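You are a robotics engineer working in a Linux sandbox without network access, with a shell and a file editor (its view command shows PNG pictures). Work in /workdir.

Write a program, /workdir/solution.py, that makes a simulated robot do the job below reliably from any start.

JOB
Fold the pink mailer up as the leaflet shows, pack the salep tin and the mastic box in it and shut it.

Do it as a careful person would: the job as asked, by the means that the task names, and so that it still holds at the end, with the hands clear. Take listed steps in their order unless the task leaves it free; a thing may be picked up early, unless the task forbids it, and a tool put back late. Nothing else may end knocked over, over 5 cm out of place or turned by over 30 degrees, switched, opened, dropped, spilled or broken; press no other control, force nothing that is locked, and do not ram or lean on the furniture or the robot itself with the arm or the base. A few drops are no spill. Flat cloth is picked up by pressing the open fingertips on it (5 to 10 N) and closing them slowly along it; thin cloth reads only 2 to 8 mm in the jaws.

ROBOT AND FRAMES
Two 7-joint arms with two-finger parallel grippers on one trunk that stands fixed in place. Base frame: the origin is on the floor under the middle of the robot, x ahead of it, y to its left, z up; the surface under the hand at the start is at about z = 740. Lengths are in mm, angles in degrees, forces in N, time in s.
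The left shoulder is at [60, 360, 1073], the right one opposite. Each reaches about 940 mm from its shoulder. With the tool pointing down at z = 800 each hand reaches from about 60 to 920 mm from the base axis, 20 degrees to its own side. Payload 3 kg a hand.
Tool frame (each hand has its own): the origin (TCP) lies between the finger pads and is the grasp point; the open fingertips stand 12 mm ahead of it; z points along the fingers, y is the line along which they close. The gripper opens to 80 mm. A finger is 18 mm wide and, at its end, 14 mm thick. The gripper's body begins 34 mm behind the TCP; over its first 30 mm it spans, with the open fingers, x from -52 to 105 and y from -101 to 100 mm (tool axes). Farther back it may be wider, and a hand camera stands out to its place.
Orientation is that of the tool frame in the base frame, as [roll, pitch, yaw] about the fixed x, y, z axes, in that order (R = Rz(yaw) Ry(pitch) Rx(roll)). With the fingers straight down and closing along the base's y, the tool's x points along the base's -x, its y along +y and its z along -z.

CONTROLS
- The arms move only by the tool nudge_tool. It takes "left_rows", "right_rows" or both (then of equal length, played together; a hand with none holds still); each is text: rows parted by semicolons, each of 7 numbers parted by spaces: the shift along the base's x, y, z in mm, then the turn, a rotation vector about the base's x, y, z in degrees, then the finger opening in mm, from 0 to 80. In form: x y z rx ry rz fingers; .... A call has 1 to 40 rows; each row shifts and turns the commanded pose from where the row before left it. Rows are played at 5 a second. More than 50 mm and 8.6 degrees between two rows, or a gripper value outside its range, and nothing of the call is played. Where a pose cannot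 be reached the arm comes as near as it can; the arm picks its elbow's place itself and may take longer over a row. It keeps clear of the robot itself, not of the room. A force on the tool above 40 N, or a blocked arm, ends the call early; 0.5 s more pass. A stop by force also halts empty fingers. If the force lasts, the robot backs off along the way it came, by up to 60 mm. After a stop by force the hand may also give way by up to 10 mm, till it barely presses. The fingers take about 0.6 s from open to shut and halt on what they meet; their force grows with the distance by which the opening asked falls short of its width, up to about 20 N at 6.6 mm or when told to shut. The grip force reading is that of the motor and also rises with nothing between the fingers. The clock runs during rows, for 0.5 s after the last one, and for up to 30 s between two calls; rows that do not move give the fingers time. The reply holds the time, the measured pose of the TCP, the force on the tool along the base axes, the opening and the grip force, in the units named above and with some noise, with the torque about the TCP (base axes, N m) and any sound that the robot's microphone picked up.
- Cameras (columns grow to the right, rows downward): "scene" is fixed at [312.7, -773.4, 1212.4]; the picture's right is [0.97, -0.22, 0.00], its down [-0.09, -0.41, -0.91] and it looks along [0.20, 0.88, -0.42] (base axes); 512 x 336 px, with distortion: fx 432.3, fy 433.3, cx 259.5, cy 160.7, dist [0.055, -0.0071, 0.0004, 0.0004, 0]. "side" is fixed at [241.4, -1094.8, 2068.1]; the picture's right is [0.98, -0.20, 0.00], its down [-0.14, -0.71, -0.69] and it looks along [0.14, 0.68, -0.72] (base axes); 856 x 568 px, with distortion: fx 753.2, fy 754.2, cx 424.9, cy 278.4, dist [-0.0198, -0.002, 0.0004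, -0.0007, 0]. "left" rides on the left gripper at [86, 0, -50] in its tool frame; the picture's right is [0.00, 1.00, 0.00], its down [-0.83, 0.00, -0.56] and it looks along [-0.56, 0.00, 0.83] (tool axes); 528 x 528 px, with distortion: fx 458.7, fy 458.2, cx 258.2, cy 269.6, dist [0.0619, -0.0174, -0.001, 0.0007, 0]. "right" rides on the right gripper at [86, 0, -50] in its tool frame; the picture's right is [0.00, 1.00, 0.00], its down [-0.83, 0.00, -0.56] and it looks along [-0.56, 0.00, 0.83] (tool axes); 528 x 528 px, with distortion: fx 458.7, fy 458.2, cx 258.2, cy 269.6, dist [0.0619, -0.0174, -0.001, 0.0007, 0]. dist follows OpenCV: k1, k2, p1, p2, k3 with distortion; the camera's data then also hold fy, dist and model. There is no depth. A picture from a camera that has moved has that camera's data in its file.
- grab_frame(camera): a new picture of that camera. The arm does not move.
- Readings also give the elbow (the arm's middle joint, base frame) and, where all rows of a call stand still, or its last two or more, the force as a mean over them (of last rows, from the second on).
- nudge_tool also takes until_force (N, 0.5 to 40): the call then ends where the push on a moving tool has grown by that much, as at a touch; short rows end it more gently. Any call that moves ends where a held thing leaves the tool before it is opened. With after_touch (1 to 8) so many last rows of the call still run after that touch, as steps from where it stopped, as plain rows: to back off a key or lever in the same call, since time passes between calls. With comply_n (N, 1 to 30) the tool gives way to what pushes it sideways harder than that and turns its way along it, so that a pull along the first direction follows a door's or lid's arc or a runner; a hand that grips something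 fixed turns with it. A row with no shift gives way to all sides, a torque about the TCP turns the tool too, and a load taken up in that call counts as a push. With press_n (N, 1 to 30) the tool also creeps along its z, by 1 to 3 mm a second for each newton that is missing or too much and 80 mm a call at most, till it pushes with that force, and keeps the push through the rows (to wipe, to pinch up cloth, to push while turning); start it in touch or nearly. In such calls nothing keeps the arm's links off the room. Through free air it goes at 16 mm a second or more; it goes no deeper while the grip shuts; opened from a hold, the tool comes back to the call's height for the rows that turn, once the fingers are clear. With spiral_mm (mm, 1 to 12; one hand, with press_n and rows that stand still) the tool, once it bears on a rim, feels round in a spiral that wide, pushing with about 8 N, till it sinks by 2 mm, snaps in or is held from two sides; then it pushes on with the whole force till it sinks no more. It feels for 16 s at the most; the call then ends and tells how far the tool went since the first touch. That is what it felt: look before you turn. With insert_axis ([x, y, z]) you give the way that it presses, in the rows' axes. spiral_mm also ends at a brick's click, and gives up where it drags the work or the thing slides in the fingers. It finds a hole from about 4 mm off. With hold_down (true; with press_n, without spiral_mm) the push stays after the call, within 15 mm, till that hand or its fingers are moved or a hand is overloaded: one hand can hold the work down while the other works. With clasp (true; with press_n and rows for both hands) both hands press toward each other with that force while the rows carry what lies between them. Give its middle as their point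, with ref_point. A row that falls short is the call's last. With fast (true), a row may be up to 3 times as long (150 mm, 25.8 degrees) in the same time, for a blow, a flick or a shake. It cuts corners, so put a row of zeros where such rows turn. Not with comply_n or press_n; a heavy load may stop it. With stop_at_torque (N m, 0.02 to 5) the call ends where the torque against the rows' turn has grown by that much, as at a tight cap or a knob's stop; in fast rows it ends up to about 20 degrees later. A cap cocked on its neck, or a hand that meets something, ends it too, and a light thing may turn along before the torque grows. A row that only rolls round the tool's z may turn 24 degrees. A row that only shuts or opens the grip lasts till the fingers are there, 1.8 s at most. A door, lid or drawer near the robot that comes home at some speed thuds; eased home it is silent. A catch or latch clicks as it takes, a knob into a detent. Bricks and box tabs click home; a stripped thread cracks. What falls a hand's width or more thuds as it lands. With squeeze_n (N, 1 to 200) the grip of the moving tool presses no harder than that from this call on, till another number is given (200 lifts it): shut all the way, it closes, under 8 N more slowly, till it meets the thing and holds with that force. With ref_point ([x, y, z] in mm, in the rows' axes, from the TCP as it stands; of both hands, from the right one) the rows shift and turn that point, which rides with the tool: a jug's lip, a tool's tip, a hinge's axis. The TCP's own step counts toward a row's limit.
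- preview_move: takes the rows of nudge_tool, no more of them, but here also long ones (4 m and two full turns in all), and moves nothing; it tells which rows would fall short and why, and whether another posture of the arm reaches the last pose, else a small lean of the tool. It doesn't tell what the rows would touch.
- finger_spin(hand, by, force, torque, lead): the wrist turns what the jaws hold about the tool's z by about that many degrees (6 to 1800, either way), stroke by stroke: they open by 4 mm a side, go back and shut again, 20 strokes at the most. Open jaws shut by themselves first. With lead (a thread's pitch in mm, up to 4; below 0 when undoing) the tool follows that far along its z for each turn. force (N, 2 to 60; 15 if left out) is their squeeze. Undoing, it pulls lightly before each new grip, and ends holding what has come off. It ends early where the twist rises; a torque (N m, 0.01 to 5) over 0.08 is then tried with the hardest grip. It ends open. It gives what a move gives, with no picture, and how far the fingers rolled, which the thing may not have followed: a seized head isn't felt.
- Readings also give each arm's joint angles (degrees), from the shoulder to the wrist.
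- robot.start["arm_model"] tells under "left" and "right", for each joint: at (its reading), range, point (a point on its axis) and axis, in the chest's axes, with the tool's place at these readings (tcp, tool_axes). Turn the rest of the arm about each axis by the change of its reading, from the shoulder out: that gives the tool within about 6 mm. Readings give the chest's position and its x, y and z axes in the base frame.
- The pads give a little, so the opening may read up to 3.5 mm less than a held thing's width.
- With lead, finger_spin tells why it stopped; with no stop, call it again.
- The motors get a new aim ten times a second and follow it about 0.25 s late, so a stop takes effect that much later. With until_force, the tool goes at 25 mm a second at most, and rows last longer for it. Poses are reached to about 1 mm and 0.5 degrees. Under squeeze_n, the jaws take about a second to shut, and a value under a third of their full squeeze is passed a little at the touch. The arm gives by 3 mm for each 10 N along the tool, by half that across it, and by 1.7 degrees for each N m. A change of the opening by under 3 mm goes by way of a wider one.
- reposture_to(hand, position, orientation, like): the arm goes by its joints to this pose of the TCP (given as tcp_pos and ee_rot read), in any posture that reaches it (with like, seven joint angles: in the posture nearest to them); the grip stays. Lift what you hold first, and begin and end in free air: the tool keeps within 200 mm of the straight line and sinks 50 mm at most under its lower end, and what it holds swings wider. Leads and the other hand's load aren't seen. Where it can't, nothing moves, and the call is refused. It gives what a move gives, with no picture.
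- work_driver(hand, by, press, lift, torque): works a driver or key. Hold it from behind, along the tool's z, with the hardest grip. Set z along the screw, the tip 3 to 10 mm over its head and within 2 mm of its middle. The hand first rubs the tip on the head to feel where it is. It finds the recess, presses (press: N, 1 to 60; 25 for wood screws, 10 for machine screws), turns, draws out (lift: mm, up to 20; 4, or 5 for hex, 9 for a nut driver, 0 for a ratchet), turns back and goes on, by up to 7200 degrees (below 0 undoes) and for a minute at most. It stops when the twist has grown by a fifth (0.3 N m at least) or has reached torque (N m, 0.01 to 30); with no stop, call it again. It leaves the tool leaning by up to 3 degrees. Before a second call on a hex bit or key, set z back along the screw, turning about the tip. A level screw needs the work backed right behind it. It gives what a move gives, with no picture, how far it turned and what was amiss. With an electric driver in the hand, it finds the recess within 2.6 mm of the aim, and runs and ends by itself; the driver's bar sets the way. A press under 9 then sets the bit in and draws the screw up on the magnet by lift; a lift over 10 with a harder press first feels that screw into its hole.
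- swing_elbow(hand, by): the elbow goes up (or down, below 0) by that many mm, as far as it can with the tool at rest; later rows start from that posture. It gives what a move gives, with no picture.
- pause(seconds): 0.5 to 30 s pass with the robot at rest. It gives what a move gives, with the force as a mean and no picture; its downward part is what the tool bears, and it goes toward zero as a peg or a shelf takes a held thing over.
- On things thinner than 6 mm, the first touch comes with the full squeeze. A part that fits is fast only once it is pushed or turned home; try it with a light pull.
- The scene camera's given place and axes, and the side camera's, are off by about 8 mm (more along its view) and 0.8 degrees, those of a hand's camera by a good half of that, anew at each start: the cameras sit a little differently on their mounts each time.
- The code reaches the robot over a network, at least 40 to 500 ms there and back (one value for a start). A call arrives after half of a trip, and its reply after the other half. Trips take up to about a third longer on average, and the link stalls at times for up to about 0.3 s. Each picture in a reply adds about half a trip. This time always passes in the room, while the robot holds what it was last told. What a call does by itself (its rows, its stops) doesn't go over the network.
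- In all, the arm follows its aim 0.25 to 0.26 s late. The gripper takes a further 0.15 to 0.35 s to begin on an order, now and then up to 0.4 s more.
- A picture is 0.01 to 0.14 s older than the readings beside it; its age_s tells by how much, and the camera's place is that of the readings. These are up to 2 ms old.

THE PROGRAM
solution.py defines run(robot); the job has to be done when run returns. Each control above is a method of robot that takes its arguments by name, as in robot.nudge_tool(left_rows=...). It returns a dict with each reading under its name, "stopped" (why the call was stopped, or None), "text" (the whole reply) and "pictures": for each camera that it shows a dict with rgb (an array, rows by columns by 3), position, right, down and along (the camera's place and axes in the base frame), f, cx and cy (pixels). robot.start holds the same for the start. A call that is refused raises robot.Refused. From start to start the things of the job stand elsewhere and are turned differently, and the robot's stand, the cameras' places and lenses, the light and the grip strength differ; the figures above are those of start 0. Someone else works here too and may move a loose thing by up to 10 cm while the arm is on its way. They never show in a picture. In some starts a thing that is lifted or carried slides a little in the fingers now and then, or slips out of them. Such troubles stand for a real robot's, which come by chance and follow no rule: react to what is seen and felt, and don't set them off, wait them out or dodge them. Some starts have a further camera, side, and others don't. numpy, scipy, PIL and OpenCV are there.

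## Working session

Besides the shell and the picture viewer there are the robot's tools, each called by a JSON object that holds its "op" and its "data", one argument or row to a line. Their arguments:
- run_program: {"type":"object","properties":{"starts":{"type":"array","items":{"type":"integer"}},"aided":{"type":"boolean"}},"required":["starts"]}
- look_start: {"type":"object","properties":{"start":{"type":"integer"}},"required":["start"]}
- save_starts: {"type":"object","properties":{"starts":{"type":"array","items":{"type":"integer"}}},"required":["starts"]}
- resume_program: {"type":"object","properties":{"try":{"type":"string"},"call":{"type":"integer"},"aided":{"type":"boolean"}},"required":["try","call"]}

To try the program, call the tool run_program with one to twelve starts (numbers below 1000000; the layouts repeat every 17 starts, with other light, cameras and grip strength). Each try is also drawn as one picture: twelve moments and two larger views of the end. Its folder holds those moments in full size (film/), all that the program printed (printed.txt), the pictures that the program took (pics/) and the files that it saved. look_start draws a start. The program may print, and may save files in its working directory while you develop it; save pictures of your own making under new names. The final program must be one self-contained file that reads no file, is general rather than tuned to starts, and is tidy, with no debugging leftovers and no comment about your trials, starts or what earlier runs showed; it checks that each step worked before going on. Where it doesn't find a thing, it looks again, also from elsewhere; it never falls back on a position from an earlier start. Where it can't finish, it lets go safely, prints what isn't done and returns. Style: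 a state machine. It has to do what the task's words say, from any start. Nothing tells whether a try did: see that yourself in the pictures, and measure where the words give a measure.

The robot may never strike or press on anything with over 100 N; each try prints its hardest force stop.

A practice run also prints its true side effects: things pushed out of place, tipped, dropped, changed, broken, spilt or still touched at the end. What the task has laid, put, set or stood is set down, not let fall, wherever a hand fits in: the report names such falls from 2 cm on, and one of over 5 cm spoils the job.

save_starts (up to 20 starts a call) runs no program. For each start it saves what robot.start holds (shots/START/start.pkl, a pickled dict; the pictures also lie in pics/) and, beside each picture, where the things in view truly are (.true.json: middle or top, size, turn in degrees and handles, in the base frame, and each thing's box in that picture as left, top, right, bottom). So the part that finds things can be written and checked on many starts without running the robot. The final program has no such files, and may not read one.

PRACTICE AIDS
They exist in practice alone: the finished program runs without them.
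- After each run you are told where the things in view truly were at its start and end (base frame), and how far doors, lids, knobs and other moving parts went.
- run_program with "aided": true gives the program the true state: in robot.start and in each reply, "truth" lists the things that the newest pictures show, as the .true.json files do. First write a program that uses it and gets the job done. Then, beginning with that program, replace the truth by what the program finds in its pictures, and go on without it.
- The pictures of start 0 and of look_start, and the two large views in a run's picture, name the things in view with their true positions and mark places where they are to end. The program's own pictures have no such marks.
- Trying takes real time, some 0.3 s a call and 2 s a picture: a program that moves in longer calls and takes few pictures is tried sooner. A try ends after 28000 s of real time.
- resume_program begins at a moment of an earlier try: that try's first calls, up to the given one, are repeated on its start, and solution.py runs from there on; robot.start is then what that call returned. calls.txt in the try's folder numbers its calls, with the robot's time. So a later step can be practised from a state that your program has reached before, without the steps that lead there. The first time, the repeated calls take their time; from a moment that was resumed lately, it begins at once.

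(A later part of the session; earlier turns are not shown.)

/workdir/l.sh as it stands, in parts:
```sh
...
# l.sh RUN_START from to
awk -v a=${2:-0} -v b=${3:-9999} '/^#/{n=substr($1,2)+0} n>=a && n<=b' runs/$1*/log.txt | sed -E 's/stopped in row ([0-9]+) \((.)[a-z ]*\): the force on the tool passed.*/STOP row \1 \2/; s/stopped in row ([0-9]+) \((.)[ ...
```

{"op": "run_program", "data": {
  "starts": [1,9,4,13,0,8,12,6],
  "aided": true
}}

```text
start 1: the program ran to its end; ended at 1043 s after 493 calls; force stops 0; side effects: none; picture: runs/057_start1/film.png
truly, at the start (base frame, mm): pink mailer middle [657.0, -51.0, 741.0], turned -161.0 degrees; salep tin middle [603.0, 325.0, 748.0], turned -173.0 degrees; pink mailer inside top [659.0, -55.0, 743.0], turned -161.0 degrees; mastic box middle [484.0, -397.0, 748.0], turned 33.0 degrees; pink mailer right lid wing middle [621.0, -244.0, 741.0], turned to 0.0 degrees (shut 90.0, open 0.0); pink mailer lid middle [713.0, -211.0, 741.0], turned to -0.0 degrees (shut 90.0, open 0.0); pink mailer tuck flap middle [739.0, -287.0, 741.0], turned to -0.0 degrees (shut 90.0, open 0.0); pink mailer right back ear middle [581.0, -167.0, 741.0], turned to 0.0 degrees (shut 90.0, open 0.0); pink mailer back wall middle [686.0, -132.0, 741.0], turned to -0.0 degrees (shut 90.0, open 0.0); pink mailer right outer wall middle [546.0, -90.0, 741.0], turned to -0.0 degrees (shut 90.0, open 0.0); pink mailer left lid wing middle [806.0, -180.0, 741.0], turned to 0.0 degrees (shut 90.0, open 0.0); pink mailer right wall top middle [516.0, -100.0, 741.0], turned to 0.0 degrees (shut 90.0, open 0.0); pink mailer left front ear middle [733.0, 64.0, 741.0], turned to -0.0 degrees (shut 90.0, open 0.0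); pink mailer right inner wall middle [486.0, -111.0, 741.0], turned to 0.0 degrees (shut 90.0, open 0.0); pink mailer front wall middle [629.0, 29.0, 741.0], turned to 0.0 degrees (shut 90.0, open 0.0); pink mailer left back ear middle [789.0, -95.0, 741.0], turned to 0.0 degrees (shut 90.0, open 0.0)
truly, at the end (base frame, mm): pink mailer middle [540.0, -66.0, 741.0], turned -96.0 degrees; salep tin middle [548.0, -34.0, 751.0], turned 174.0 degrees; pink mailer inside top [544.0, -66.0, 743.0], turned -96.0 degrees; mastic box middle [542.0, -89.0, 751.0], turned -6.0 degrees; pink mailer right wall top middle [532.0, -151.0, 800.0], turned to 86.0 degrees (shut 90.0, open 0.0); pink mailer right outer wall middle [532.0, -154.0, 771.0], turned to 89.5 degrees (shut 90.0, open 0.0); pink mailer right back ear middle [563.0, -154.0, 769.0], turned to 89.5 degrees (shut 90.0, open 0.0); pink mailer right inner wall middle [532.0, -147.0, 771.0], turned to 93.3 degrees (shut 90.0, open 0.0); pink mailer right lid wing middle [533.0, -142.0, 776.0], turned to 91.0 degrees (shut 90.0, open 0.0); pink mailer right front ear middle [499.0, -147.0, 771.0], turned to 89.5 degrees (shut 90.0, open 0.0); pink mailer lid middle [541.0, -66.0, 797.0], turned to 91.1 degrees (shut 90.0, open 0.0); pink mailer back wall middle [596.0, -72.0, 771.0], turned to 91.3 degrees (shut 90.0, open 0.0); pink mailer tuck flap middle [487.0, -61.0, 769.0], turned to 88.4 degrees (shut 90.0, open 0.0); pink mailer front wall middle [482.0, -60.0, 770.0], turned to 86.8 degrees (shut 90.0, open 0.0); pink mailer left wall top middle [549.0, 19.0, 800.0], turned to 81.3 degrees (shut 90.0, open 0.0); pink mailer left outer wall middle [549.0, 22.0, 771.0], turned to 89.6 degrees (shut 90.0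, open 0.0)
truly, parts that move: pink mailer right lid wing turns from 90 (shut) to 0 (open) degrees: 0 at the start, 0 to 157 on the way, 91 at the end; pink mailer lid turns from 90 (shut) to 0 (open) degrees: -0 at the start, -41.5 to 91.1 on the way, 91.1 at the end; pink mailer tuck flap turns from 90 (shut) to 0 (open) degrees: -0 at the start, -25.6 to 118.2 on the way, 88.4 at the end; pink mailer right back ear turns from 90 (shut) to 0 (open) degrees: 0 at the start, -28.8 to 140.4 on the way, 89.5 at the end; pink mailer back wall turns from 90 (shut) to 0 (open) degrees: -0 at the start, -0 to 148.6 on the way, 91.3 at the end; pink mailer right outer wall turns from 90 (shut) to 0 (open) degrees: -0 at the start, -0 to 90.4 on the way, 89.5 at the end; pink mailer left lid wing turns from 90 (shut) to 0 (open) degrees: 0 at the start, 0 to 154.4 on the way, 90.5 at the end; pink mailer right wall top turns from 90 (shut) to 0 (open) degrees: 0 at the start, -0.7 to 97.8 on the way, 86 at the end
Could not fold the other side wall: the look afterwards does not show it done.
The mailer is folded, packed and shut.

start 9: the program ran to its end; ended at 920 s after 438 calls; force stops 2, the hardest at 43 N; side effects: none; picture: runs/057_start9/film.png
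truly, at the start (base frame, mm): pink mailer middle [505.0, -98.0, 741.0], turned -55.0 degrees; salep tin middle [405.0, 304.0, 748.0], turned -161.0 degrees; pink mailer inside top [508.0, -96.0, 743.0], turned -55.0 degrees; mastic box middle [366.0, -429.0, 748.0], turned 97.0 degrees; pink mailer left lid wing middle [588.0, 80.0, 741.0], turned to 0.0 degrees (shut 90.0, open 0.0); pink mailer tuck flap middle [710.0, 45.0, 741.0], turned to -0.0 degrees (shut 90.0, open 0.0); pink mailer lid middle [644.0, -1.0, 741.0], turned to -0.0 degrees (shut 90.0, open 0.0); pink mailer left back ear middle [511.0, 40.0, 741.0], turned to 0.0 degrees (shut 90.0, open 0.0); pink mailer right inner wall middle [609.0, -247.0, 741.0], turned to 0.0 degrees (shut 90.0, open 0.0); pink mailer right wall top middle [591.0, -221.0, 741.0], turned to 0.0 degrees (shut 90.0, open 0.0); pink mailer right front ear middle [499.0, -236.0, 741.0], turned to -0.0 degrees (shut 90.0, open 0.0); pink mailer right outer wall middle [572.0, -195.0, 741.0], turned to -0.0 degrees (shut 90.0, open 0.0); pink mailer back wall middle [575.0, -49.0, 741.0], turned to -0.0 degrees (shut 90.0, open 0.0); pink mailer right lid wing middle [701.0, -81.0, 741.0], turned to 0.0 degrees (shut 90.0, open 0.0); pink mailer right back ear middle [637.0, -140.0, 741.0], turned to 0.0 degrees (shut 90.0, open 0.0); pink mailer left outer wall middle [438.0, -2.0, 741.0], turned to -0.0 degrees (shut 90.0, open 0.0)
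truly, at the end (base frame, mm): pink mailer middle [520.0, 287.0, 741.0], turned 172.0 degrees; salep tin middle [529.0, 381.0, 748.0], turned 180.0 degrees; pink mailer inside top [519.0, 283.0, 743.0], turned 172.0 degrees; mastic box middle [366.0, -429.0, 748.0], turned 97.0 degrees; pink mailer tuck flap middle [511.0, 225.0, 935.0], turned to 1.8 degrees (shut 90.0, open 0.0); pink mailer lid middle [511.0, 227.0, 854.0], turned to 1.0 degrees (shut 90.0, open 0.0); pink mailer left lid wing middle [609.0, 214.0, 855.0], turned to 0.1 degrees (shut 90.0, open 0.0); pink mailer left inner wall middle [628.0, 272.0, 809.0], turned to 94.5 degrees (shut 90.0, open 0.0); pink mailer right lid wing middle [414.0, 240.0, 855.0], turned to 0.1 degrees (shut 90.0, open 0.0); pink mailer front wall middle [527.0, 344.0, 770.0], turned to 87.6 degrees (shut 90.0, open 0.0); pink mailer right wall top middle [435.0, 299.0, 800.0], turned to 85.8 degrees (shut 90.0, open 0.0); pink mailer left front ear middle [610.0, 308.0, 770.0], turned to 84.4 degrees (shut 90.0, open 0.0); pink mailer left wall top middle [647.0, 270.0, 788.0], turned to -5.0 degrees (shut 90.0, open 0.0); pink mailer right front ear middle [440.0, 331.0, 770.0], turned to 89.5 degrees (shut 90.0, open 0.0); pink mailer back wall middle [512.0, 230.0, 771.0], turned to 87.3 degrees (shut 90.0, open 0.0); pink mailer right inner wall middle [439.0, 298.0, 772.0], turned to 93.5 degrees (shut 90.0, open 0.0)
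truly, parts that move: pink mailer left lid wing turns from 90 (shut) to 0 (open) degrees: 0 at the start, 0 to 0.2 on the way, 0.1 at the end; pink mailer tuck flap turns from 90 (shut) to 0 (open) degrees: -0 at the start, -24.1 to 118.2 on the way, 1.8 at the end; pink mailer lid turns from 90 (shut) to 0 (open) degrees: -0 at the start, -0 to 8.8 on the way, 1 at the end; pink mailer left back ear turns from 90 (shut) to 0 (open) degrees: 0 at the start, -29.3 to 141.3 on the way, 84.2 at the end; pink mailer right inner wall turns from 90 (shut) to 0 (open) degrees: 0 at the start, -1.1 to 118.1 on the way, 93.5 at the end; pink mailer right wall top turns from 90 (shut) to 0 (open) degrees: 0 at the start, -1.5 to 98.4 on the way, 85.8 at the end; pink mailer right front ear turns from 90 (shut) to 0 (open) degrees: -0 at the start, -27.8 to 145 on the way, 89.5 at the end; pink mailer right outer wall turns from 90 (shut) to 0 (open) degrees: -0 at the start, -0.5 to 90.4 on the way, 89.5 at the end
Could not move the items out of the way: the fingers missed the salep tin.
Could not fold the first side wall: the look afterwards does not show it done.
Could not fold the other side wall: the look afterwards does not show it done.
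Could not fold the other side wall: the look afterwards does not show it done.
Could not fold the other side wall: a hand met something in its way.
Could not fold the other side wall: the mailer cannot be made out.
Not done: fold the other side wall; fold the first wing; fold the other wing; fold the tuck flap; pack the salep tin; pack the mastic box; shut the lid.

start 4: the program ran to its end; ended at 1088 s after 518 calls; force stops 0; side effects: none; picture: runs/057_start4/film.png
truly, at the start (base frame, mm): pink mailer middle [564.0, 6.0, 741.0], turned -46.0 degrees; salep tin middle [504.0, 283.0, 748.0], turned -65.0 degrees; pink mailer inside top [567.0, 9.0, 743.0], turned -46.0 degrees; mastic box middle [443.0, -236.0, 748.0], turned 41.0 degrees; pink mailer right front ear middle [580.0, -131.0, 741.0], turned to -0.0 degrees (shut 90.0, open 0.0); pink mailer front wall middle [503.0, -53.0, 741.0], turned to 0.0 degrees (shut 90.0, open 0.0); pink mailer right outer wall middle [646.0, -78.0, 741.0], turned to -0.0 degrees (shut 90.0, open 0.0); pink mailer right wall top middle [668.0, -101.0, 741.0], turned to 0.0 degrees (shut 90.0, open 0.0); pink mailer left lid wing middle [617.0, 196.0, 741.0], turned to 0.0 degrees (shut 90.0, open 0.0); pink mailer right inner wall middle [691.0, -124.0, 741.0], turned to 0.0 degrees (shut 90.0, open 0.0); pink mailer left back ear middle [547.0, 144.0, 741.0], turned to 0.0 degrees (shut 90.0, open 0.0); pink mailer left inner wall middle [437.0, 136.0, 741.0], turned to 0.0 degrees (shut 90.0, open 0.0); pink mailer left wall top middle [459.0, 113.0, 741.0], turned to 0.0 degrees (shut 90.0, open 0.0); pink mailer left outer wall middle [482.0, 90.0, 741.0], turned to -0.0 degrees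 (shut 90.0, open 0.0); pink mailer lid middle [685.0, 125.0, 741.0], turned to -0.0 degrees (shut 90.0, open 0.0); pink mailer back wall middle [625.0, 66.0, 741.0], turned to -0.0 degrees (shut 90.0, open 0.0)
truly, at the end (base frame, mm): pink mailer middle [499.0, 61.0, 741.0], turned -80.0 degrees; salep tin middle [499.0, 94.0, 751.0], turned 11.0 degrees; pink mailer inside top [503.0, 62.0, 743.0], turned -80.0 degrees; mastic box middle [508.0, 41.0, 751.0], turned 11.0 degrees; pink mailer left wall top middle [484.0, 145.0, 800.0], turned to 88.8 degrees (shut 90.0, open 0.0); pink mailer left back ear middle [515.0, 150.0, 769.0], turned to 89.5 degrees (shut 90.0, open 0.0); pink mailer left outer wall middle [484.0, 148.0, 771.0], turned to 89.5 degrees (shut 90.0, open 0.0); pink mailer left lid wing middle [486.0, 137.0, 776.0], turned to 89.5 degrees (shut 90.0, open 0.0); pink mailer left inner wall middle [485.0, 141.0, 771.0], turned to 90.5 degrees (shut 90.0, open 0.0); pink mailer left front ear middle [452.0, 139.0, 771.0], turned to 89.5 degrees (shut 90.0, open 0.0); pink mailer lid middle [500.0, 61.0, 797.0], turned to 91.1 degrees (shut 90.0, open 0.0); pink mailer back wall middle [554.0, 71.0, 771.0], turned to 91.3 degrees (shut 90.0, open 0.0); pink mailer right wall top middle [515.0, -23.0, 800.0], turned to 84.6 degrees (shut 90.0, open 0.0); pink mailer tuck flap middle [446.0, 52.0, 769.0], turned to 88.4 degrees (shut 90.0, open 0.0); pink mailer front wall middle [442.0, 51.0, 770.0], turned to 86.5 degrees (shut 90.0, open 0.0); pink mailer right outer wall middle [515.0, -26.0, 771.0], turned to 89.5 degrees (shut 90.0, open 0.0)
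truly, parts that move: pink mailer right front ear turns from 90 (shut) to 0 (open) degrees: -0 at the start, -27.8 to 145.3 on the way, 89.5 at the end; pink mailer front wall turns from 90 (shut) to 0 (open) degrees: 0 at the start, 0 to 148.8 on the way, 86.5 at the end; pink mailer right outer wall turns from 90 (shut) to 0 (open) degrees: -0 at the start, -0.2 to 90.4 on the way, 89.5 at the end; pink mailer right wall top turns from 90 (shut) to 0 (open) degrees: 0 at the start, -1.6 to 98.4 on the way, 84.6 at the end; pink mailer left lid wing turns from 90 (shut) to 0 (open) degrees: 0 at the start, 0 to 158.9 on the way, 89.5 at the end; pink mailer right inner wall turns from 90 (shut) to 0 (open) degrees: 0 at the start, -1.3 to 110.3 on the way, 94.6 at the end; pink mailer left back ear turns from 90 (shut) to 0 (open) degrees: 0 at the start, -29.1 to 141 on the way, 89.5 at the end; pink mailer left inner wall turns from 90 (shut) to 0 (open) degrees: 0 at the start, -0.3 to 109.3 on the way, 90.5 at the end
Could not fold the tuck flap: the look afterwards does not show it done.
Could not fold the tuck flap: the fingers missed the tuck flap.
Could not pack the mastic box: a finger came down on the mastic box.
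The mailer is folded, packed and shut.

start 13: the program ran to its end; ended at 994 s after 446 calls; force stops 0; side effects: none; picture: runs/057_start13/film.png
truly, at the start (base frame, mm): pink mailer middle [570.0, 213.0, 741.0], turned -97.0 degrees; salep tin middle [495.0, 503.0, 748.0], turned -112.0 degrees; pink mailer inside top [574.0, 212.0, 743.0], turned -97.0 degrees; mastic box middle [473.0, -193.0, 748.0], turned -170.0 degrees; pink mailer right inner wall middle [548.0, 33.0, 741.0], turned to 0.0 degrees (shut 90.0, open 0.0); pink mailer left front ear middle [500.0, 332.0, 741.0], turned to -0.0 degrees (shut 90.0, open 0.0); pink mailer right wall top middle [552.0, 64.0, 741.0], turned to 0.0 degrees (shut 90.0, open 0.0); pink mailer front wall middle [485.0, 223.0, 741.0], turned to 0.0 degrees (shut 90.0, open 0.0); pink mailer right outer wall middle [556.0, 96.0, 741.0], turned to -0.0 degrees (shut 90.0, open 0.0); pink mailer right front ear middle [473.0, 114.0, 741.0], turned to -0.0 degrees (shut 90.0, open 0.0); pink mailer left outer wall middle [584.0, 330.0, 741.0], turned to -0.0 degrees (shut 90.0, open 0.0); pink mailer left wall top middle [588.0, 362.0, 741.0], turned to 0.0 degrees (shut 90.0, open 0.0); pink mailer left inner wall middle [592.0, 393.0, 741.0], turned to 0.0 degrees (shut 90.0, open 0.0); pink mailer right back ear middle [640.0, 94.0, 741.0], turned to 0.0 degrees (shut 90.0, open 0.0); pink mailer left back ear middle [667.0, 312.0, 741.0], turned to 0.0 degrees (shut 90.0, open 0.0); pink mailer back wall middle [655.0, 203.0, 741.0], turned to -0.0 degrees (shut 90.0, open 0.0)
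truly, at the end (base frame, mm): pink mailer middle [505.0, -62.0, 741.0], turned -96.0 degrees; salep tin middle [513.0, -30.0, 751.0], turned -6.0 degrees; pink mailer inside top [509.0, -63.0, 743.0], turned -96.0 degrees; mastic box middle [511.0, -86.0, 751.0], turned 175.0 degrees; pink mailer right wall top middle [497.0, -147.0, 800.0], turned to 88.1 degrees (shut 90.0, open 0.0); pink mailer right back ear middle [528.0, -150.0, 769.0], turned to 89.5 degrees (shut 90.0, open 0.0); pink mailer right outer wall middle [496.0, -151.0, 771.0], turned to 89.5 degrees (shut 90.0, open 0.0); pink mailer right lid wing middle [498.0, -139.0, 776.0], turned to 89.8 degrees (shut 90.0, open 0.0); pink mailer right inner wall middle [497.0, -143.0, 771.0], turned to 91.2 degrees (shut 90.0, open 0.0); pink mailer right front ear middle [464.0, -144.0, 771.0], turned to 89.5 degrees (shut 90.0, open 0.0); pink mailer lid middle [505.0, -62.0, 797.0], turned to 91.1 degrees (shut 90.0, open 0.0); pink mailer back wall middle [561.0, -68.0, 771.0], turned to 91.3 degrees (shut 90.0, open 0.0); pink mailer tuck flap middle [451.0, -57.0, 769.0], turned to 88.4 degrees (shut 90.0, open 0.0); pink mailer left wall top middle [513.0, 22.0, 800.0], turned to 86.4 degrees (shut 90.0, open 0.0); pink mailer front wall middle [447.0, -57.0, 770.0], turned to 86.6 degrees (shut 90.0, open 0.0); pink mailer left outer wall middle [514.0, 26.0, 771.0], turned to 89.5 degrees (shut 90.0, open 0.0)
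truly, parts that move: pink mailer right inner wall turns from 90 (shut) to 0 (open) degrees: 0 at the start, -0.3 to 109.6 on the way, 91.2 at the end; pink mailer left front ear turns from 90 (shut) to 0 (open) degrees: -0 at the start, -26.1 to 146.3 on the way, 89.5 at the end; pink mailer right wall top turns from 90 (shut) to 0 (open) degrees: 0 at the start, -0.6 to 98.3 on the way, 88.1 at the end; pink mailer front wall turns from 90 (shut) to 0 (open) degrees: 0 at the start, 0 to 147.8 on the way, 86.6 at the end; pink mailer right outer wall turns from 90 (shut) to 0 (open) degrees: -0 at the start, -0 to 90.4 on the way, 89.5 at the end; pink mailer right front ear turns from 90 (shut) to 0 (open) degrees: -0 at the start, -26.1 to 143.6 on the way, 89.5 at the end; pink mailer left outer wall turns from 90 (shut) to 0 (open) degrees: -0 at the start, -0 to 90.4 on the way, 89.5 at the end; pink mailer left wall top turns from 90 (shut) to 0 (open) degrees: 0 at the start, -1.5 to 98 on the way, 86.4 at the end
The mailer is folded, packed and shut.

start 0: the program ran to its end; ended at 1231 s after 530 calls; force stops 5, the hardest at 46 N; side effects: none; picture: runs/057_start0/film.png
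truly, at the start (base frame, mm): pink mailer middle [422.0, 156.0, 741.0], turned -135.0 degrees; salep tin middle [363.0, 364.0, 748.0], turned -112.0 degrees; pink mailer inside top [425.0, 153.0, 743.0], turned -135.0 degrees; mastic box middle [492.0, -273.0, 748.0], turned 178.0 degrees; pink mailer left front ear middle [440.0, 293.0, 741.0], turned to -0.0 degrees (shut 90.0, open 0.0); pink mailer left wall top middle [528.0, 261.0, 741.0], turned to 0.0 degrees (shut 90.0, open 0.0); pink mailer left inner wall middle [551.0, 284.0, 741.0], turned to 0.0 degrees (shut 90.0, open 0.0); pink mailer left outer wall middle [505.0, 239.0, 741.0], turned to -0.0 degrees (shut 90.0, open 0.0); pink mailer front wall middle [362.0, 216.0, 741.0], turned to 0.0 degrees (shut 90.0, open 0.0); pink mailer left back ear middle [559.0, 173.0, 741.0], turned to 0.0 degrees (shut 90.0, open 0.0); pink mailer tuck flap middle [598.0, -21.0, 741.0], turned to -0.0 degrees (shut 90.0, open 0.0); pink mailer right lid wing middle [472.0, -34.0, 741.0], turned to 0.0 degrees (shut 90.0, open 0.0); pink mailer back wall middle [482.0, 95.0, 741.0], turned to -0.0 degrees (shut 90.0, open 0.0); pink mailer lid middle [541.0, 36.0, 741.0], turned to -0.0 degrees (shut 90.0, open 0.0); pink mailer right front ear middle [285.0, 138.0, 741.0], turned to -0.0 degrees (shut 90.0, open 0.0); pink mailer right outer wall middle [338.0, 73.0, 741.0], turned to -0.0 degrees (shut 90.0, open 0.0)
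truly, at the end (base frame, mm): pink mailer middle [467.0, -71.0, 741.0], turned -82.0 degrees; salep tin middle [468.0, -33.0, 751.0], turned 8.0 degrees; pink mailer inside top [471.0, -71.0, 743.0], turned -82.0 degrees; mastic box middle [478.0, -91.0, 751.0], turned -171.0 degrees; pink mailer right lid wing middle [476.0, -148.0, 819.0], turned to 88.7 degrees (shut 90.0, open 0.0); pink mailer right wall top middle [478.0, -156.0, 799.0], turned to 93.0 degrees (shut 90.0, open 0.0); pink mailer right outer wall middle [479.0, -159.0, 771.0], turned to 89.5 degrees (shut 90.0, open 0.0); pink mailer right back ear middle [509.0, -151.0, 769.0], turned to 89.5 degrees (shut 90.0, open 0.0); pink mailer right inner wall middle [478.0, -152.0, 771.0], turned to 86.3 degrees (shut 90.0, open 0.0); pink mailer right front ear middle [445.0, -160.0, 771.0], turned to 89.5 degrees (shut 90.0, open 0.0); pink mailer lid middle [480.0, -69.0, 835.0], turned to 48.8 degrees (shut 90.0, open 0.0); pink mailer tuck flap middle [415.0, -78.0, 858.0], turned to 66.5 degrees (shut 90.0, open 0.0); pink mailer back wall middle [522.0, -63.0, 771.0], turned to 91.3 degrees (shut 90.0, open 0.0); pink mailer left lid wing middle [472.0, 26.0, 843.0], turned to -27.3 degrees (shut 90.0, open 0.0); pink mailer front wall middle [408.0, -79.0, 770.0], turned to 84.8 degrees (shut 90.0, open 0.0); pink mailer left wall top middle [455.0, 13.0, 800.0], turned to 88.8 degrees (shut 90.0, open 0.0)
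truly, parts that move: pink mailer left front ear turns from 90 (shut) to 0 (open) degrees: -0 at the start, -27.8 to 144.4 on the way, 89.4 at the end; pink mailer left wall top turns from 90 (shut) to 0 (open) degrees: 0 at the start, -1.6 to 98.4 on the way, 88.8 at the end; pink mailer left inner wall turns from 90 (shut) to 0 (open) degrees: 0 at the start, -1.1 to 109.8 on the way, 90.5 at the end; pink mailer left outer wall turns from 90 (shut) to 0 (open) degrees: -0 at the start, -0.5 to 90.4 on the way, 89.5 at the end; pink mailer front wall turns from 90 (shut) to 0 (open) degrees: 0 at the start, 0 to 148.6 on the way, 84.8 at the end; pink mailer left back ear turns from 90 (shut) to 0 (open) degrees: 0 at the start, -27.8 to 143.1 on the way, 89.5 at the end; pink mailer tuck flap turns from 90 (shut) to 0 (open) degrees: -0 at the start, -24.1 to 157.7 on the way, 66.5 at the end; pink mailer right lid wing turns from 90 (shut) to 0 (open) degrees: 0 at the start, 0 to 152.3 on the way, 88.7 at the end
Could not shut the lid: a hand met something in its way.
Could not shut the lid: a hand met something in its way.
Could not shut the lid: a hand met something in its way.
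Could not shut the lid: the look afterwards does not show it done.
Not done: shut the lid.

start 8: the program ran to its end; ended at 1093 s after 511 calls; force stops 3, the hardest at 44 N; side effects: none; picture: runs/057_start8/film.png
truly, at the start (base frame, mm): pink mailer middle [636.0, -12.0, 741.0], turned 10.0 degrees; salep tin middle [531.0, 414.0, 748.0], turned -121.0 degrees; pink mailer inside top [635.0, -8.0, 743.0], turned 10.0 degrees; mastic box middle [541.0, -232.0, 748.0], turned -79.0 degrees; pink mailer tuck flap middle [591.0, 234.0, 741.0], turned to -0.0 degrees (shut 90.0, open 0.0); pink mailer left lid wing middle [509.0, 138.0, 741.0], turned to 0.0 degrees (shut 90.0, open 0.0); pink mailer left front ear middle [543.0, -114.0, 741.0], turned to -0.0 degrees (shut 90.0, open 0.0); pink mailer lid middle [605.0, 155.0, 741.0], turned to -0.0 degrees (shut 90.0, open 0.0); pink mailer front wall middle [651.0, -96.0, 741.0], turned to 0.0 degrees (shut 90.0, open 0.0); pink mailer right lid wing middle [702.0, 174.0, 741.0], turned to 0.0 degrees (shut 90.0, open 0.0); pink mailer left outer wall middle [520.0, -33.0, 741.0], turned to -0.0 degrees (shut 90.0, open 0.0); pink mailer left wall top middle [489.0, -39.0, 741.0], turned to 0.0 degrees (shut 90.0, open 0.0); pink mailer left inner wall middle [457.0, -45.0, 741.0], turned to 0.0 degrees (shut 90.0, open 0.0); pink mailer left back ear middle [513.0, 51.0, 741.0], turned to 0.0 degrees (shut 90.0, open 0.0); pink mailer back wall middle [621.0, 73.0, 741.0], turned to -0.0 degrees (shut 90.0, open 0.0); pink mailer right front ear middle [759.0, -75.0, 741.0], turned to -0.0 degrees (shut 90.0, open 0.0)
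truly, at the end (base frame, mm): pink mailer middle [539.0, 68.0, 741.0], turned -88.0 degrees; salep tin middle [543.0, 102.0, 751.0], turned -178.0 degrees; pink mailer inside top [543.0, 68.0, 743.0], turned -88.0 degrees; mastic box middle [549.0, 48.0, 751.0], turned 3.0 degrees; pink mailer left wall top middle [535.0, 153.0, 800.0], turned to 86.5 degrees (shut 90.0, open 0.0); pink mailer left outer wall middle [535.0, 157.0, 771.0], turned to 89.5 degrees (shut 90.0, open 0.0); pink mailer left lid wing middle [536.0, 146.0, 776.0], turned to 88.9 degrees (shut 90.0, open 0.0); pink mailer left back ear middle [566.0, 155.0, 769.0], turned to 89.5 degrees (shut 90.0, open 0.0); pink mailer left inner wall middle [536.0, 150.0, 771.0], turned to 92.7 degrees (shut 90.0, open 0.0); pink mailer left front ear middle [502.0, 152.0, 771.0], turned to 89.5 degrees (shut 90.0, open 0.0); pink mailer lid middle [539.0, 68.0, 797.0], turned to 91.1 degrees (shut 90.0, open 0.0); pink mailer back wall middle [595.0, 71.0, 771.0], turned to 91.3 degrees (shut 90.0, open 0.0); pink mailer tuck flap middle [485.0, 66.0, 769.0], turned to 88.4 degrees (shut 90.0, open 0.0); pink mailer front wall middle [481.0, 66.0, 770.0], turned to 86.3 degrees (shut 90.0, open 0.0); pink mailer right wall top middle [542.0, -17.0, 800.0], turned to 81.5 degrees (shut 90.0, open 0.0); pink mailer right outer wall middle [542.0, -20.0, 771.0], turned to 89.6 degrees (shut 90.0, open 0.0)
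truly, parts that move: pink mailer tuck flap turns from 90 (shut) to 0 (open) degrees: -0 at the start, -24.1 to 118.5 on the way, 88.4 at the end; pink mailer left lid wing turns from 90 (shut) to 0 (open) degrees: 0 at the start, 0 to 150.7 on the way, 88.9 at the end; pink mailer left front ear turns from 90 (shut) to 0 (open) degrees: -0 at the start, -27.5 to 143.6 on the way, 89.5 at the end; pink mailer lid turns from 90 (shut) to 0 (open) degrees: -0 at the start, -41.7 to 91.2 on the way, 91.1 at the end; pink mailer front wall turns from 90 (shut) to 0 (open) degrees: 0 at the start, 0 to 148.1 on the way, 86.3 at the end; pink mailer right lid wing turns from 90 (shut) to 0 (open) degrees: 0 at the start, 0 to 154.2 on the way, 89.2 at the end; pink mailer left outer wall turns from 90 (shut) to 0 (open) degrees: -0 at the start, -0.6 to 90.4 on the way, 89.5 at the end; pink mailer left wall top turns from 90 (shut) to 0 (open) degrees: 0 at the start, -0.6 to 97.7 on the way, 86.5 at the end
Could not shut the lid: a hand met something in its way.
Could not shut the lid: a hand met something in its way.
The mailer is folded, packed and shut.

start 12: the program ran to its end; ended at 1141 s after 528 calls; force stops 1, the hardest at 40 N; side effects: none; picture: runs/057_start12/film.png
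truly, at the start (base frame, mm): pink mailer middle [462.0, -149.0, 741.0], turned -94.0 degrees; salep tin middle [428.0, 313.0, 748.0], turned -166.0 degrees; pink mailer inside top [466.0, -149.0, 743.0], turned -94.0 degrees; mastic box middle [364.0, -468.0, 748.0], turned -57.0 degrees; pink mailer right wall top middle [452.0, -298.0, 741.0], turned to 0.0 degrees (shut 90.0, open 0.0); pink mailer right inner wall middle [450.0, -330.0, 741.0], turned to 0.0 degrees (shut 90.0, open 0.0); pink mailer right outer wall middle [454.0, -266.0, 741.0], turned to -0.0 degrees (shut 90.0, open 0.0); pink mailer right front ear middle [371.0, -253.0, 741.0], turned to -0.0 degrees (shut 90.0, open 0.0); pink mailer right back ear middle [539.0, -264.0, 741.0], turned to 0.0 degrees (shut 90.0, open 0.0); pink mailer front wall middle [377.0, -143.0, 741.0], turned to 0.0 degrees (shut 90.0, open 0.0); pink mailer back wall middle [548.0, -154.0, 741.0], turned to -0.0 degrees (shut 90.0, open 0.0); pink mailer right lid wing middle [626.0, -258.0, 741.0], turned to 0.0 degrees (shut 90.0, open 0.0); pink mailer lid middle [631.0, -160.0, 741.0], turned to -0.0 degrees (shut 90.0, open 0.0); pink mailer left lid wing middle [639.0, -62.0, 741.0], turned to 0.0 degrees (shut 90.0, open 0.0); pink mailer left front ear middle [386.0, -33.0, 741.0], turned to -0.0 degrees (shut 90.0, open 0.0); pink mailer left back ear middle [554.0, -45.0, 741.0], turned to 0.0 degrees (shut 90.0, open 0.0)
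truly, at the end (base frame, mm): pink mailer middle [496.0, -68.0, 741.0], turned -92.0 degrees; salep tin middle [504.0, -34.0, 751.0], turned 178.0 degrees; pink mailer inside top [500.0, -69.0, 743.0], turned -92.0 degrees; mastic box middle [501.0, -89.0, 751.0], turned -2.0 degrees; pink mailer right wall top middle [493.0, -154.0, 800.0], turned to 84.7 degrees (shut 90.0, open 0.0); pink mailer right back ear middle [524.0, -155.0, 769.0], turned to 89.5 degrees (shut 90.0, open 0.0); pink mailer right outer wall middle [493.0, -157.0, 771.0], turned to 89.5 degrees (shut 90.0, open 0.0); pink mailer right lid wing middle [494.0, -146.0, 776.0], turned to 89.5 degrees (shut 90.0, open 0.0); pink mailer right inner wall middle [493.0, -150.0, 772.0], turned to 94.6 degrees (shut 90.0, open 0.0); pink mailer right front ear middle [460.0, -152.0, 771.0], turned to 89.5 degrees (shut 90.0, open 0.0); pink mailer lid middle [497.0, -68.0, 797.0], turned to 91.0 degrees (shut 90.0, open 0.0); pink mailer back wall middle [552.0, -70.0, 771.0], turned to 91.3 degrees (shut 90.0, open 0.0); pink mailer tuck flap middle [442.0, -66.0, 769.0], turned to 88.4 degrees (shut 90.0, open 0.0); pink mailer front wall middle [438.0, -66.0, 770.0], turned to 86.0 degrees (shut 90.0, open 0.0); pink mailer left wall top middle [499.0, 17.0, 800.0], turned to 84.9 degrees (shut 90.0, open 0.0); pink mailer left outer wall middle [500.0, 20.0, 771.0], turned to 89.5 degrees (shut 90.0, open 0.0)
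truly, parts that move: pink mailer right wall top turns from 90 (shut) to 0 (open) degrees: 0 at the start, -0.7 to 97.7 on the way, 84.7 at the end; pink mailer right inner wall turns from 90 (shut) to 0 (open) degrees: 0 at the start, -0.3 to 116.4 on the way, 94.6 at the end; pink mailer right outer wall turns from 90 (shut) to 0 (open) degrees: -0 at the start, -0.8 to 90.4 on the way, 89.5 at the end; pink mailer right front ear turns from 90 (shut) to 0 (open) degrees: -0 at the start, -28.1 to 144.1 on the way, 89.5 at the end; pink mailer right back ear turns from 90 (shut) to 0 (open) degrees: 0 at the start, -27.8 to 141.9 on the way, 89.5 at the end; pink mailer front wall turns from 90 (shut) to 0 (open) degrees: 0 at the start, 0 to 148.8 on the way, 86 at the end; pink mailer back wall turns from 90 (shut) to 0 (open) degrees: -0 at the start, -0.1 to 148 on the way, 91.3 at the end; pink mailer right lid wing turns from 90 (shut) to 0 (open) degrees: 0 at the start, 0 to 152.7 on the way, 89.5 at the end
Could not fold the front wall up: the look afterwards does not show it done.
Could not shut the lid: a hand met something in its way.
The mailer is folded, packed and shut.

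start 6: the program ran to its end; ended at 1008 s after 494 calls; force stops 1, the hardest at 40 N; side effects: none; picture: runs/057_start6/film.png
truly, at the start (base frame, mm): pink mailer middle [534.0, -22.0, 741.0], turned 150.0 degrees; salep tin middle [535.0, 218.0, 748.0], turned 93.0 degrees; pink mailer inside top [532.0, -25.0, 743.0], turned 150.0 degrees; mastic box middle [455.0, -439.0, 748.0], turned 58.0 degrees; pink mailer right front ear middle [481.0, 106.0, 741.0], turned to -0.0 degrees (shut 90.0, open 0.0); pink mailer front wall middle [577.0, 52.0, 741.0], turned to 0.0 degrees (shut 90.0, open 0.0); pink mailer right outer wall middle [432.0, 37.0, 741.0], turned to -0.0 degrees (shut 90.0, open 0.0); pink mailer right wall top middle [404.0, 53.0, 741.0], turned to 0.0 degrees (shut 90.0, open 0.0); pink mailer right inner wall middle [377.0, 69.0, 741.0], turned to 0.0 degrees (shut 90.0, open 0.0); pink mailer tuck flap middle [408.0, -238.0, 741.0], turned to -0.0 degrees (shut 90.0, open 0.0); pink mailer left lid wing middle [533.0, -219.0, 741.0], turned to 0.0 degrees (shut 90.0, open 0.0); pink mailer lid middle [449.0, -168.0, 741.0], turned to -0.0 degrees (shut 90.0, open 0.0); pink mailer left front ear middle [671.0, -4.0, 741.0], turned to -0.0 degrees (shut 90.0, open 0.0); pink mailer right back ear middle [397.0, -40.0, 741.0], turned to 0.0 degrees (shut 90.0, open 0.0); pink mailer left back ear middle [586.0, -150.0, 741.0], turned to 0.0 degrees (shut 90.0, open 0.0); pink mailer back wall middle [491.0, -96.0, 741.0], turned to -0.0 degrees (shut 90.0, open 0.0)
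truly, at the end (base frame, mm): pink mailer middle [489.0, -71.0, 741.0], turned -98.0 degrees; salep tin middle [500.0, -35.0, 751.0], turned 172.0 degrees; pink mailer inside top [493.0, -72.0, 743.0], turned -98.0 degrees; mastic box middle [491.0, -92.0, 751.0], turned -7.0 degrees; pink mailer right wall top middle [478.0, -156.0, 800.0], turned to 88.7 degrees (shut 90.0, open 0.0); pink mailer right back ear middle [509.0, -160.0, 769.0], turned to 89.5 degrees (shut 90.0, open 0.0); pink mailer right outer wall middle [477.0, -159.0, 771.0], turned to 89.5 degrees (shut 90.0, open 0.0); pink mailer right lid wing middle [479.0, -148.0, 776.0], turned to 88.9 degrees (shut 90.0, open 0.0); pink mailer right inner wall middle [478.0, -152.0, 771.0], turned to 90.6 degrees (shut 90.0, open 0.0); pink mailer right front ear middle [445.0, -151.0, 771.0], turned to 89.5 degrees (shut 90.0, open 0.0); pink mailer lid middle [490.0, -71.0, 797.0], turned to 91.1 degrees (shut 90.0, open 0.0); pink mailer back wall middle [545.0, -79.0, 771.0], turned to 91.3 degrees (shut 90.0, open 0.0); pink mailer tuck flap middle [436.0, -64.0, 769.0], turned to 88.4 degrees (shut 90.0, open 0.0); pink mailer front wall middle [431.0, -63.0, 770.0], turned to 85.8 degrees (shut 90.0, open 0.0); pink mailer left wall top middle [501.0, 13.0, 800.0], turned to 86.9 degrees (shut 90.0, open 0.0); pink mailer left outer wall middle [501.0, 16.0, 771.0], turned to 89.5 degrees (shut 90.0, open 0.0)
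truly, parts that move: pink mailer right front ear turns from 90 (shut) to 0 (open) degrees: -0 at the start, -27.6 to 144.7 on the way, 89.5 at the end; pink mailer front wall turns from 90 (shut) to 0 (open) degrees: 0 at the start, 0 to 148.3 on the way, 85.8 at the end; pink mailer right outer wall turns from 90 (shut) to 0 (open) degrees: -0 at the start, -0.1 to 90.4 on the way, 89.5 at the end; pink mailer right wall top turns from 90 (shut) to 0 (open) degrees: 0 at the start, -0.6 to 97.4 on the way, 88.7 at the end; pink mailer right inner wall turns from 90 (shut) to 0 (open) degrees: 0 at the start, -0.3 to 109.9 on the way, 90.6 at the end; pink mailer tuck flap turns from 90 (shut) to 0 (open) degrees: -0 at the start, -29.7 to 119.4 on the way, 88.4 at the end; pink mailer left lid wing turns from 90 (shut) to 0 (open) degrees: 0 at the start, 0 to 155.1 on the way, 92.1 at the end; pink mailer lid turns from 90 (shut) to 0 (open) degrees: -0 at the start, -42.7 to 91.2 on the way, 91.1 at the end
Could not move the items out of the way: the fingers missed the salep tin.
The mailer is folded, packed and shut.
```

```bash
cd /workdir; for s in 1 9 4 13 0 8 12 6; do echo "== $s"; grep -n -E "SETBACK|STOP|stopped in row.*passed|left the tool" runs/057_start$s/log.txt | sed -E 's/ [lr][fb]e=[-0-9]+//g; s/ [lr][oti]=[-0-9]+//g; s/\(the readings.*//' | cut -c1-250; done
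```

```text
== 1
304:SETBACK the look afterwards does not show it done
507:#462 steer_lid:1423 t=979 R[-2.0 -19.9 91.8] f[0.3 -1.1 2.5] g55.2 | F=87 B=91 LID=61 T=115 lw=90 rw=91 | m 547 -62 741 y-92 t0 stopped in row 6 (right hand): the held thing left the tool; the commanded pose is now the measured one
511:#466 steer_lid:1423 t=985 R[-1.9 -20.8 89.9] f[0.9 -1.0 2.0] g55.4 | F=87 B=91 LID=64 T=114 lw=90 rw=91 | m 547 -62 741 y-92 t0 stopped in row 2 (right hand): the held thing left the tool; the commanded pose is now the measured one
== 9
21:SETBACK the fingers missed the salep tin
89:#75 bear:662 t=124 L[9.2 29.7 18.1] f[0.7 -0.6 0.8] g80.1 |  | m 538 -55 741 y-3 t0 stopped in row 3 (left hand): the force on the tool passed its limit at 40 N 
274:SETBACK the look afterwards does not show it done
305:#277 latch:1245 t=598 R[74.4 -5.3 33.6] f[0.0 0.5 1.0] g35.7 | F=86 B=86 | m 496 65 741 y-87 t0 stopped in row 4 (right hand): the held thing left the tool; the commanded pose is now the measured one
366:SETBACK the look afterwards does not show it done
423:SETBACK the look afterwards does not show it done
453:#415 roll_in:1236 t=869 L[-81.7 -4.0 62.2] f[-1.1 1.6 3.2] g41.4 | F=88 B=88 | m 499 44 741 y-95 t0 stopped in row 6 (left hand): the force on the tool passed its limit at 43 N 
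454:SETBACK a hand met something in its way
478:SETBACK the mailer cannot be made out
== 4
339:#315 fold_wing:1292 t=685 L[-66.7 53.8 108.6] f[-1.1 -0.3 -0.1] g14.9 | B=88 lw=153 | m 501 61 744 y-91 t2 stopped in row 2 (left hand): the held thing left the tool; the commanded pose is now the measured one
395:SETBACK the look afterwards does not show it done
421:SETBACK the fingers missed the tuck flap
477:SETBACK a finger came down on the mastic box
542:#490 steer_lid:1423 t=1026 L[1.4 -18.4 95.2] f[-0.2 -0.6 1.0] g58.7 | F=87 B=91 LID=56 T=114 lw=90 rw=89 | m 507 58 741 y-84 t0 stopped in row 4 (left hand): the held thing left the tool; the commanded pose is now the measured one
== 13
== 0
86:#76 push_over:1022 t=155 L[-0.6 -119.1 26.1] f[-0.1 0.9 0.9] g30.5 | F=27 | m 541 63 741 y-175 t0 stopped in row 4 (right hand): the force on the tool passed its limit at 40 N 
467:#426 steer_lid:1423 t=988 R[-2.8 -9.2 114.3] f[4.1 0.1 9.7] g57.8 | F=86 B=91 LID=33 T=111 lw=-13 rw=89 | m 476 -58 741 y-88 t0 stopped in row 6 (right hand): the force on the tool passed its limit at 41 N 
468:SETBACK a hand met something in its way
473:#431 retreat:807 t=998 R[-2.6 -7.9 135.4] f[2.0 -0.0 4.7] g56.9 | F=86 B=91 LID=24 T=96 lw=-3 rw=89 | m 468 -58 741 y-86 t0 stopped in row 4 (right hand): the held thing left the tool; the commanded pose is now the measured one
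502:#457 steer_lid:1418 t=1063 R[2.9 -20.9 166.1] f[-1.2 2.0 2.1] g79.6 | F=86 B=90 LID=-7 T=133 lw=-4 rw=82 | m 482 -54 742 y-70 t0 stopped in row 18 (right hand): the force on the tool passed its limit at 46 N 
503:SETBACK a hand met something in its way
526:#478 steer_lid:1418 t=1110 R[1.7 39.1 197.7] f[-2.1 0.1 3.3] g79.5 | F=86 B=91 LID=-10 T=89 lw=-4 rw=82 | m 482 -55 741 y-70 t0 stopped in row 11 (right hand): the force on the tool passed its limit at 46 N 
527:SETBACK a hand met something in its way
562:#511 steer_lid:1424 t=1181 R[-7.2 -14.2 108.3] f[2.3 -1.3 7.3] g54.3 | F=86 B=91 LID=59 T=105 lw=-62 rw=88 | m 474 -66 742 y-77 t0 stopped in row 9 (left hand): the force on the tool passed its limit at 40 N 
577:SETBACK the look afterwards does not show it done
== 8
458:#417 steer_lid:1421 t=900 L[2.3 -12.7 142.6] f[-1.4 0.9 2.1] g72.6 | F=86 B=91 LID=34 T=60 lw=88 rw=90 | m 535 60 741 y-90 t0 stopped in row 3 (right hand): the force on the tool passed its limit at 40 N 
468:#427 steer_lid:1423 t=916 L[2.0 -3.1 112.8] f[-0.6 0.7 5.7] g57.8 | F=86 B=84 LID=42 T=112 lw=88 rw=89 | m 528 61 741 y-88 t0 stopped in row 4 (left hand): the force on the tool passed its limit at 41 N 
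469:SETBACK a hand met something in its way
471:#429 retreat:807 t=919 L[7.1 -17.6 178.5] f[-0.5 0.2 -0.2] g69.2 | F=86 B=91 LID=18 T=62 lw=88 rw=89 | m 529 66 741 y-89 t0 stopped in row 5 (left hand): the held thing left the tool; the commanded pose is now the measured one
503:#458 steer_lid:1418 t=982 L[-4.4 37.6 198.4] f[1.2 0.8 5.9] g80.2 | F=86 B=91 LID=-12 T=76 lw=86 rw=89 | m 537 65 741 y-95 t0 stopped in row 10 (left hand): the force on the tool passed its limit at 44 N 
504:SETBACK a hand met something in its way
== 12
107:SETBACK the look afterwards does not show it done
500:#456 steer_lid:1421 t=991 R[-2.9 -6.0 115.0] f[0.1 -1.1 2.6] g57.3 | F=86 B=91 LID=37 T=117 lw=88 rw=89 | m 495 -64 741 y-94 t0 stopped in row 3 (right hand): the held thing left the tool; the commanded pose is now the measured one
510:#466 steer_lid:1424 t=1008 R[-4.7 -9.2 110.6] f[0.7 0.3 6.9] g56.1 | F=86 B=91 LID=51 T=113 lw=88 rw=89 | m 495 -65 741 y-92 t0 stopped in row 7 (right hand): the force on the tool passed its limit at 40 N 
511:SETBACK a hand met something in its way
== 6
21:SETBACK the fingers missed the salep tin
395:#363 fold_wing:1292 t=747 L[-66.9 53.9 111.5] f[-1.8 0.7 0.2] g14.7 | LID=2 lw=151 rw=89 | m 500 -66 746 y-92 t3 stopped in row 2 (left hand): the held thing left the tool; the commanded pose is now the measured one
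510:#463 steer_lid:1423 t=946 R[-3.9 -17.7 90.6] f[-0.5 -0.9 1.7] g55.9 | F=86 B=91 LID=62 T=117 lw=92 rw=89 | m 496 -65 741 y-92 t0 stopped in row 6 (right hand): the held thing left the tool; the commanded pose is now the measured one
511:#464 bear:662 t=946 L[-99.9 -27.7 67.4] f[-0.1 0.5 0.5] g14.0 | F=86 B=91 LID=61 T=116 lw=92 rw=89 | m 497 -65 741 y-92 t0 stopped in row 3 (left hand): the force on the tool passed its limit at 40 N 
515:#468 steer_lid:1423 t=952 R[-4.1 -20.9 91.0] f[0.5 -1.2 2.7] g55.6 | F=86 B=91 LID=63 T=114 lw=92 rw=89 | m 499 -66 741 y-93 t0 stopped in row 2 (right hand): the held thing left the tool; the commanded pose is now the measured one
```

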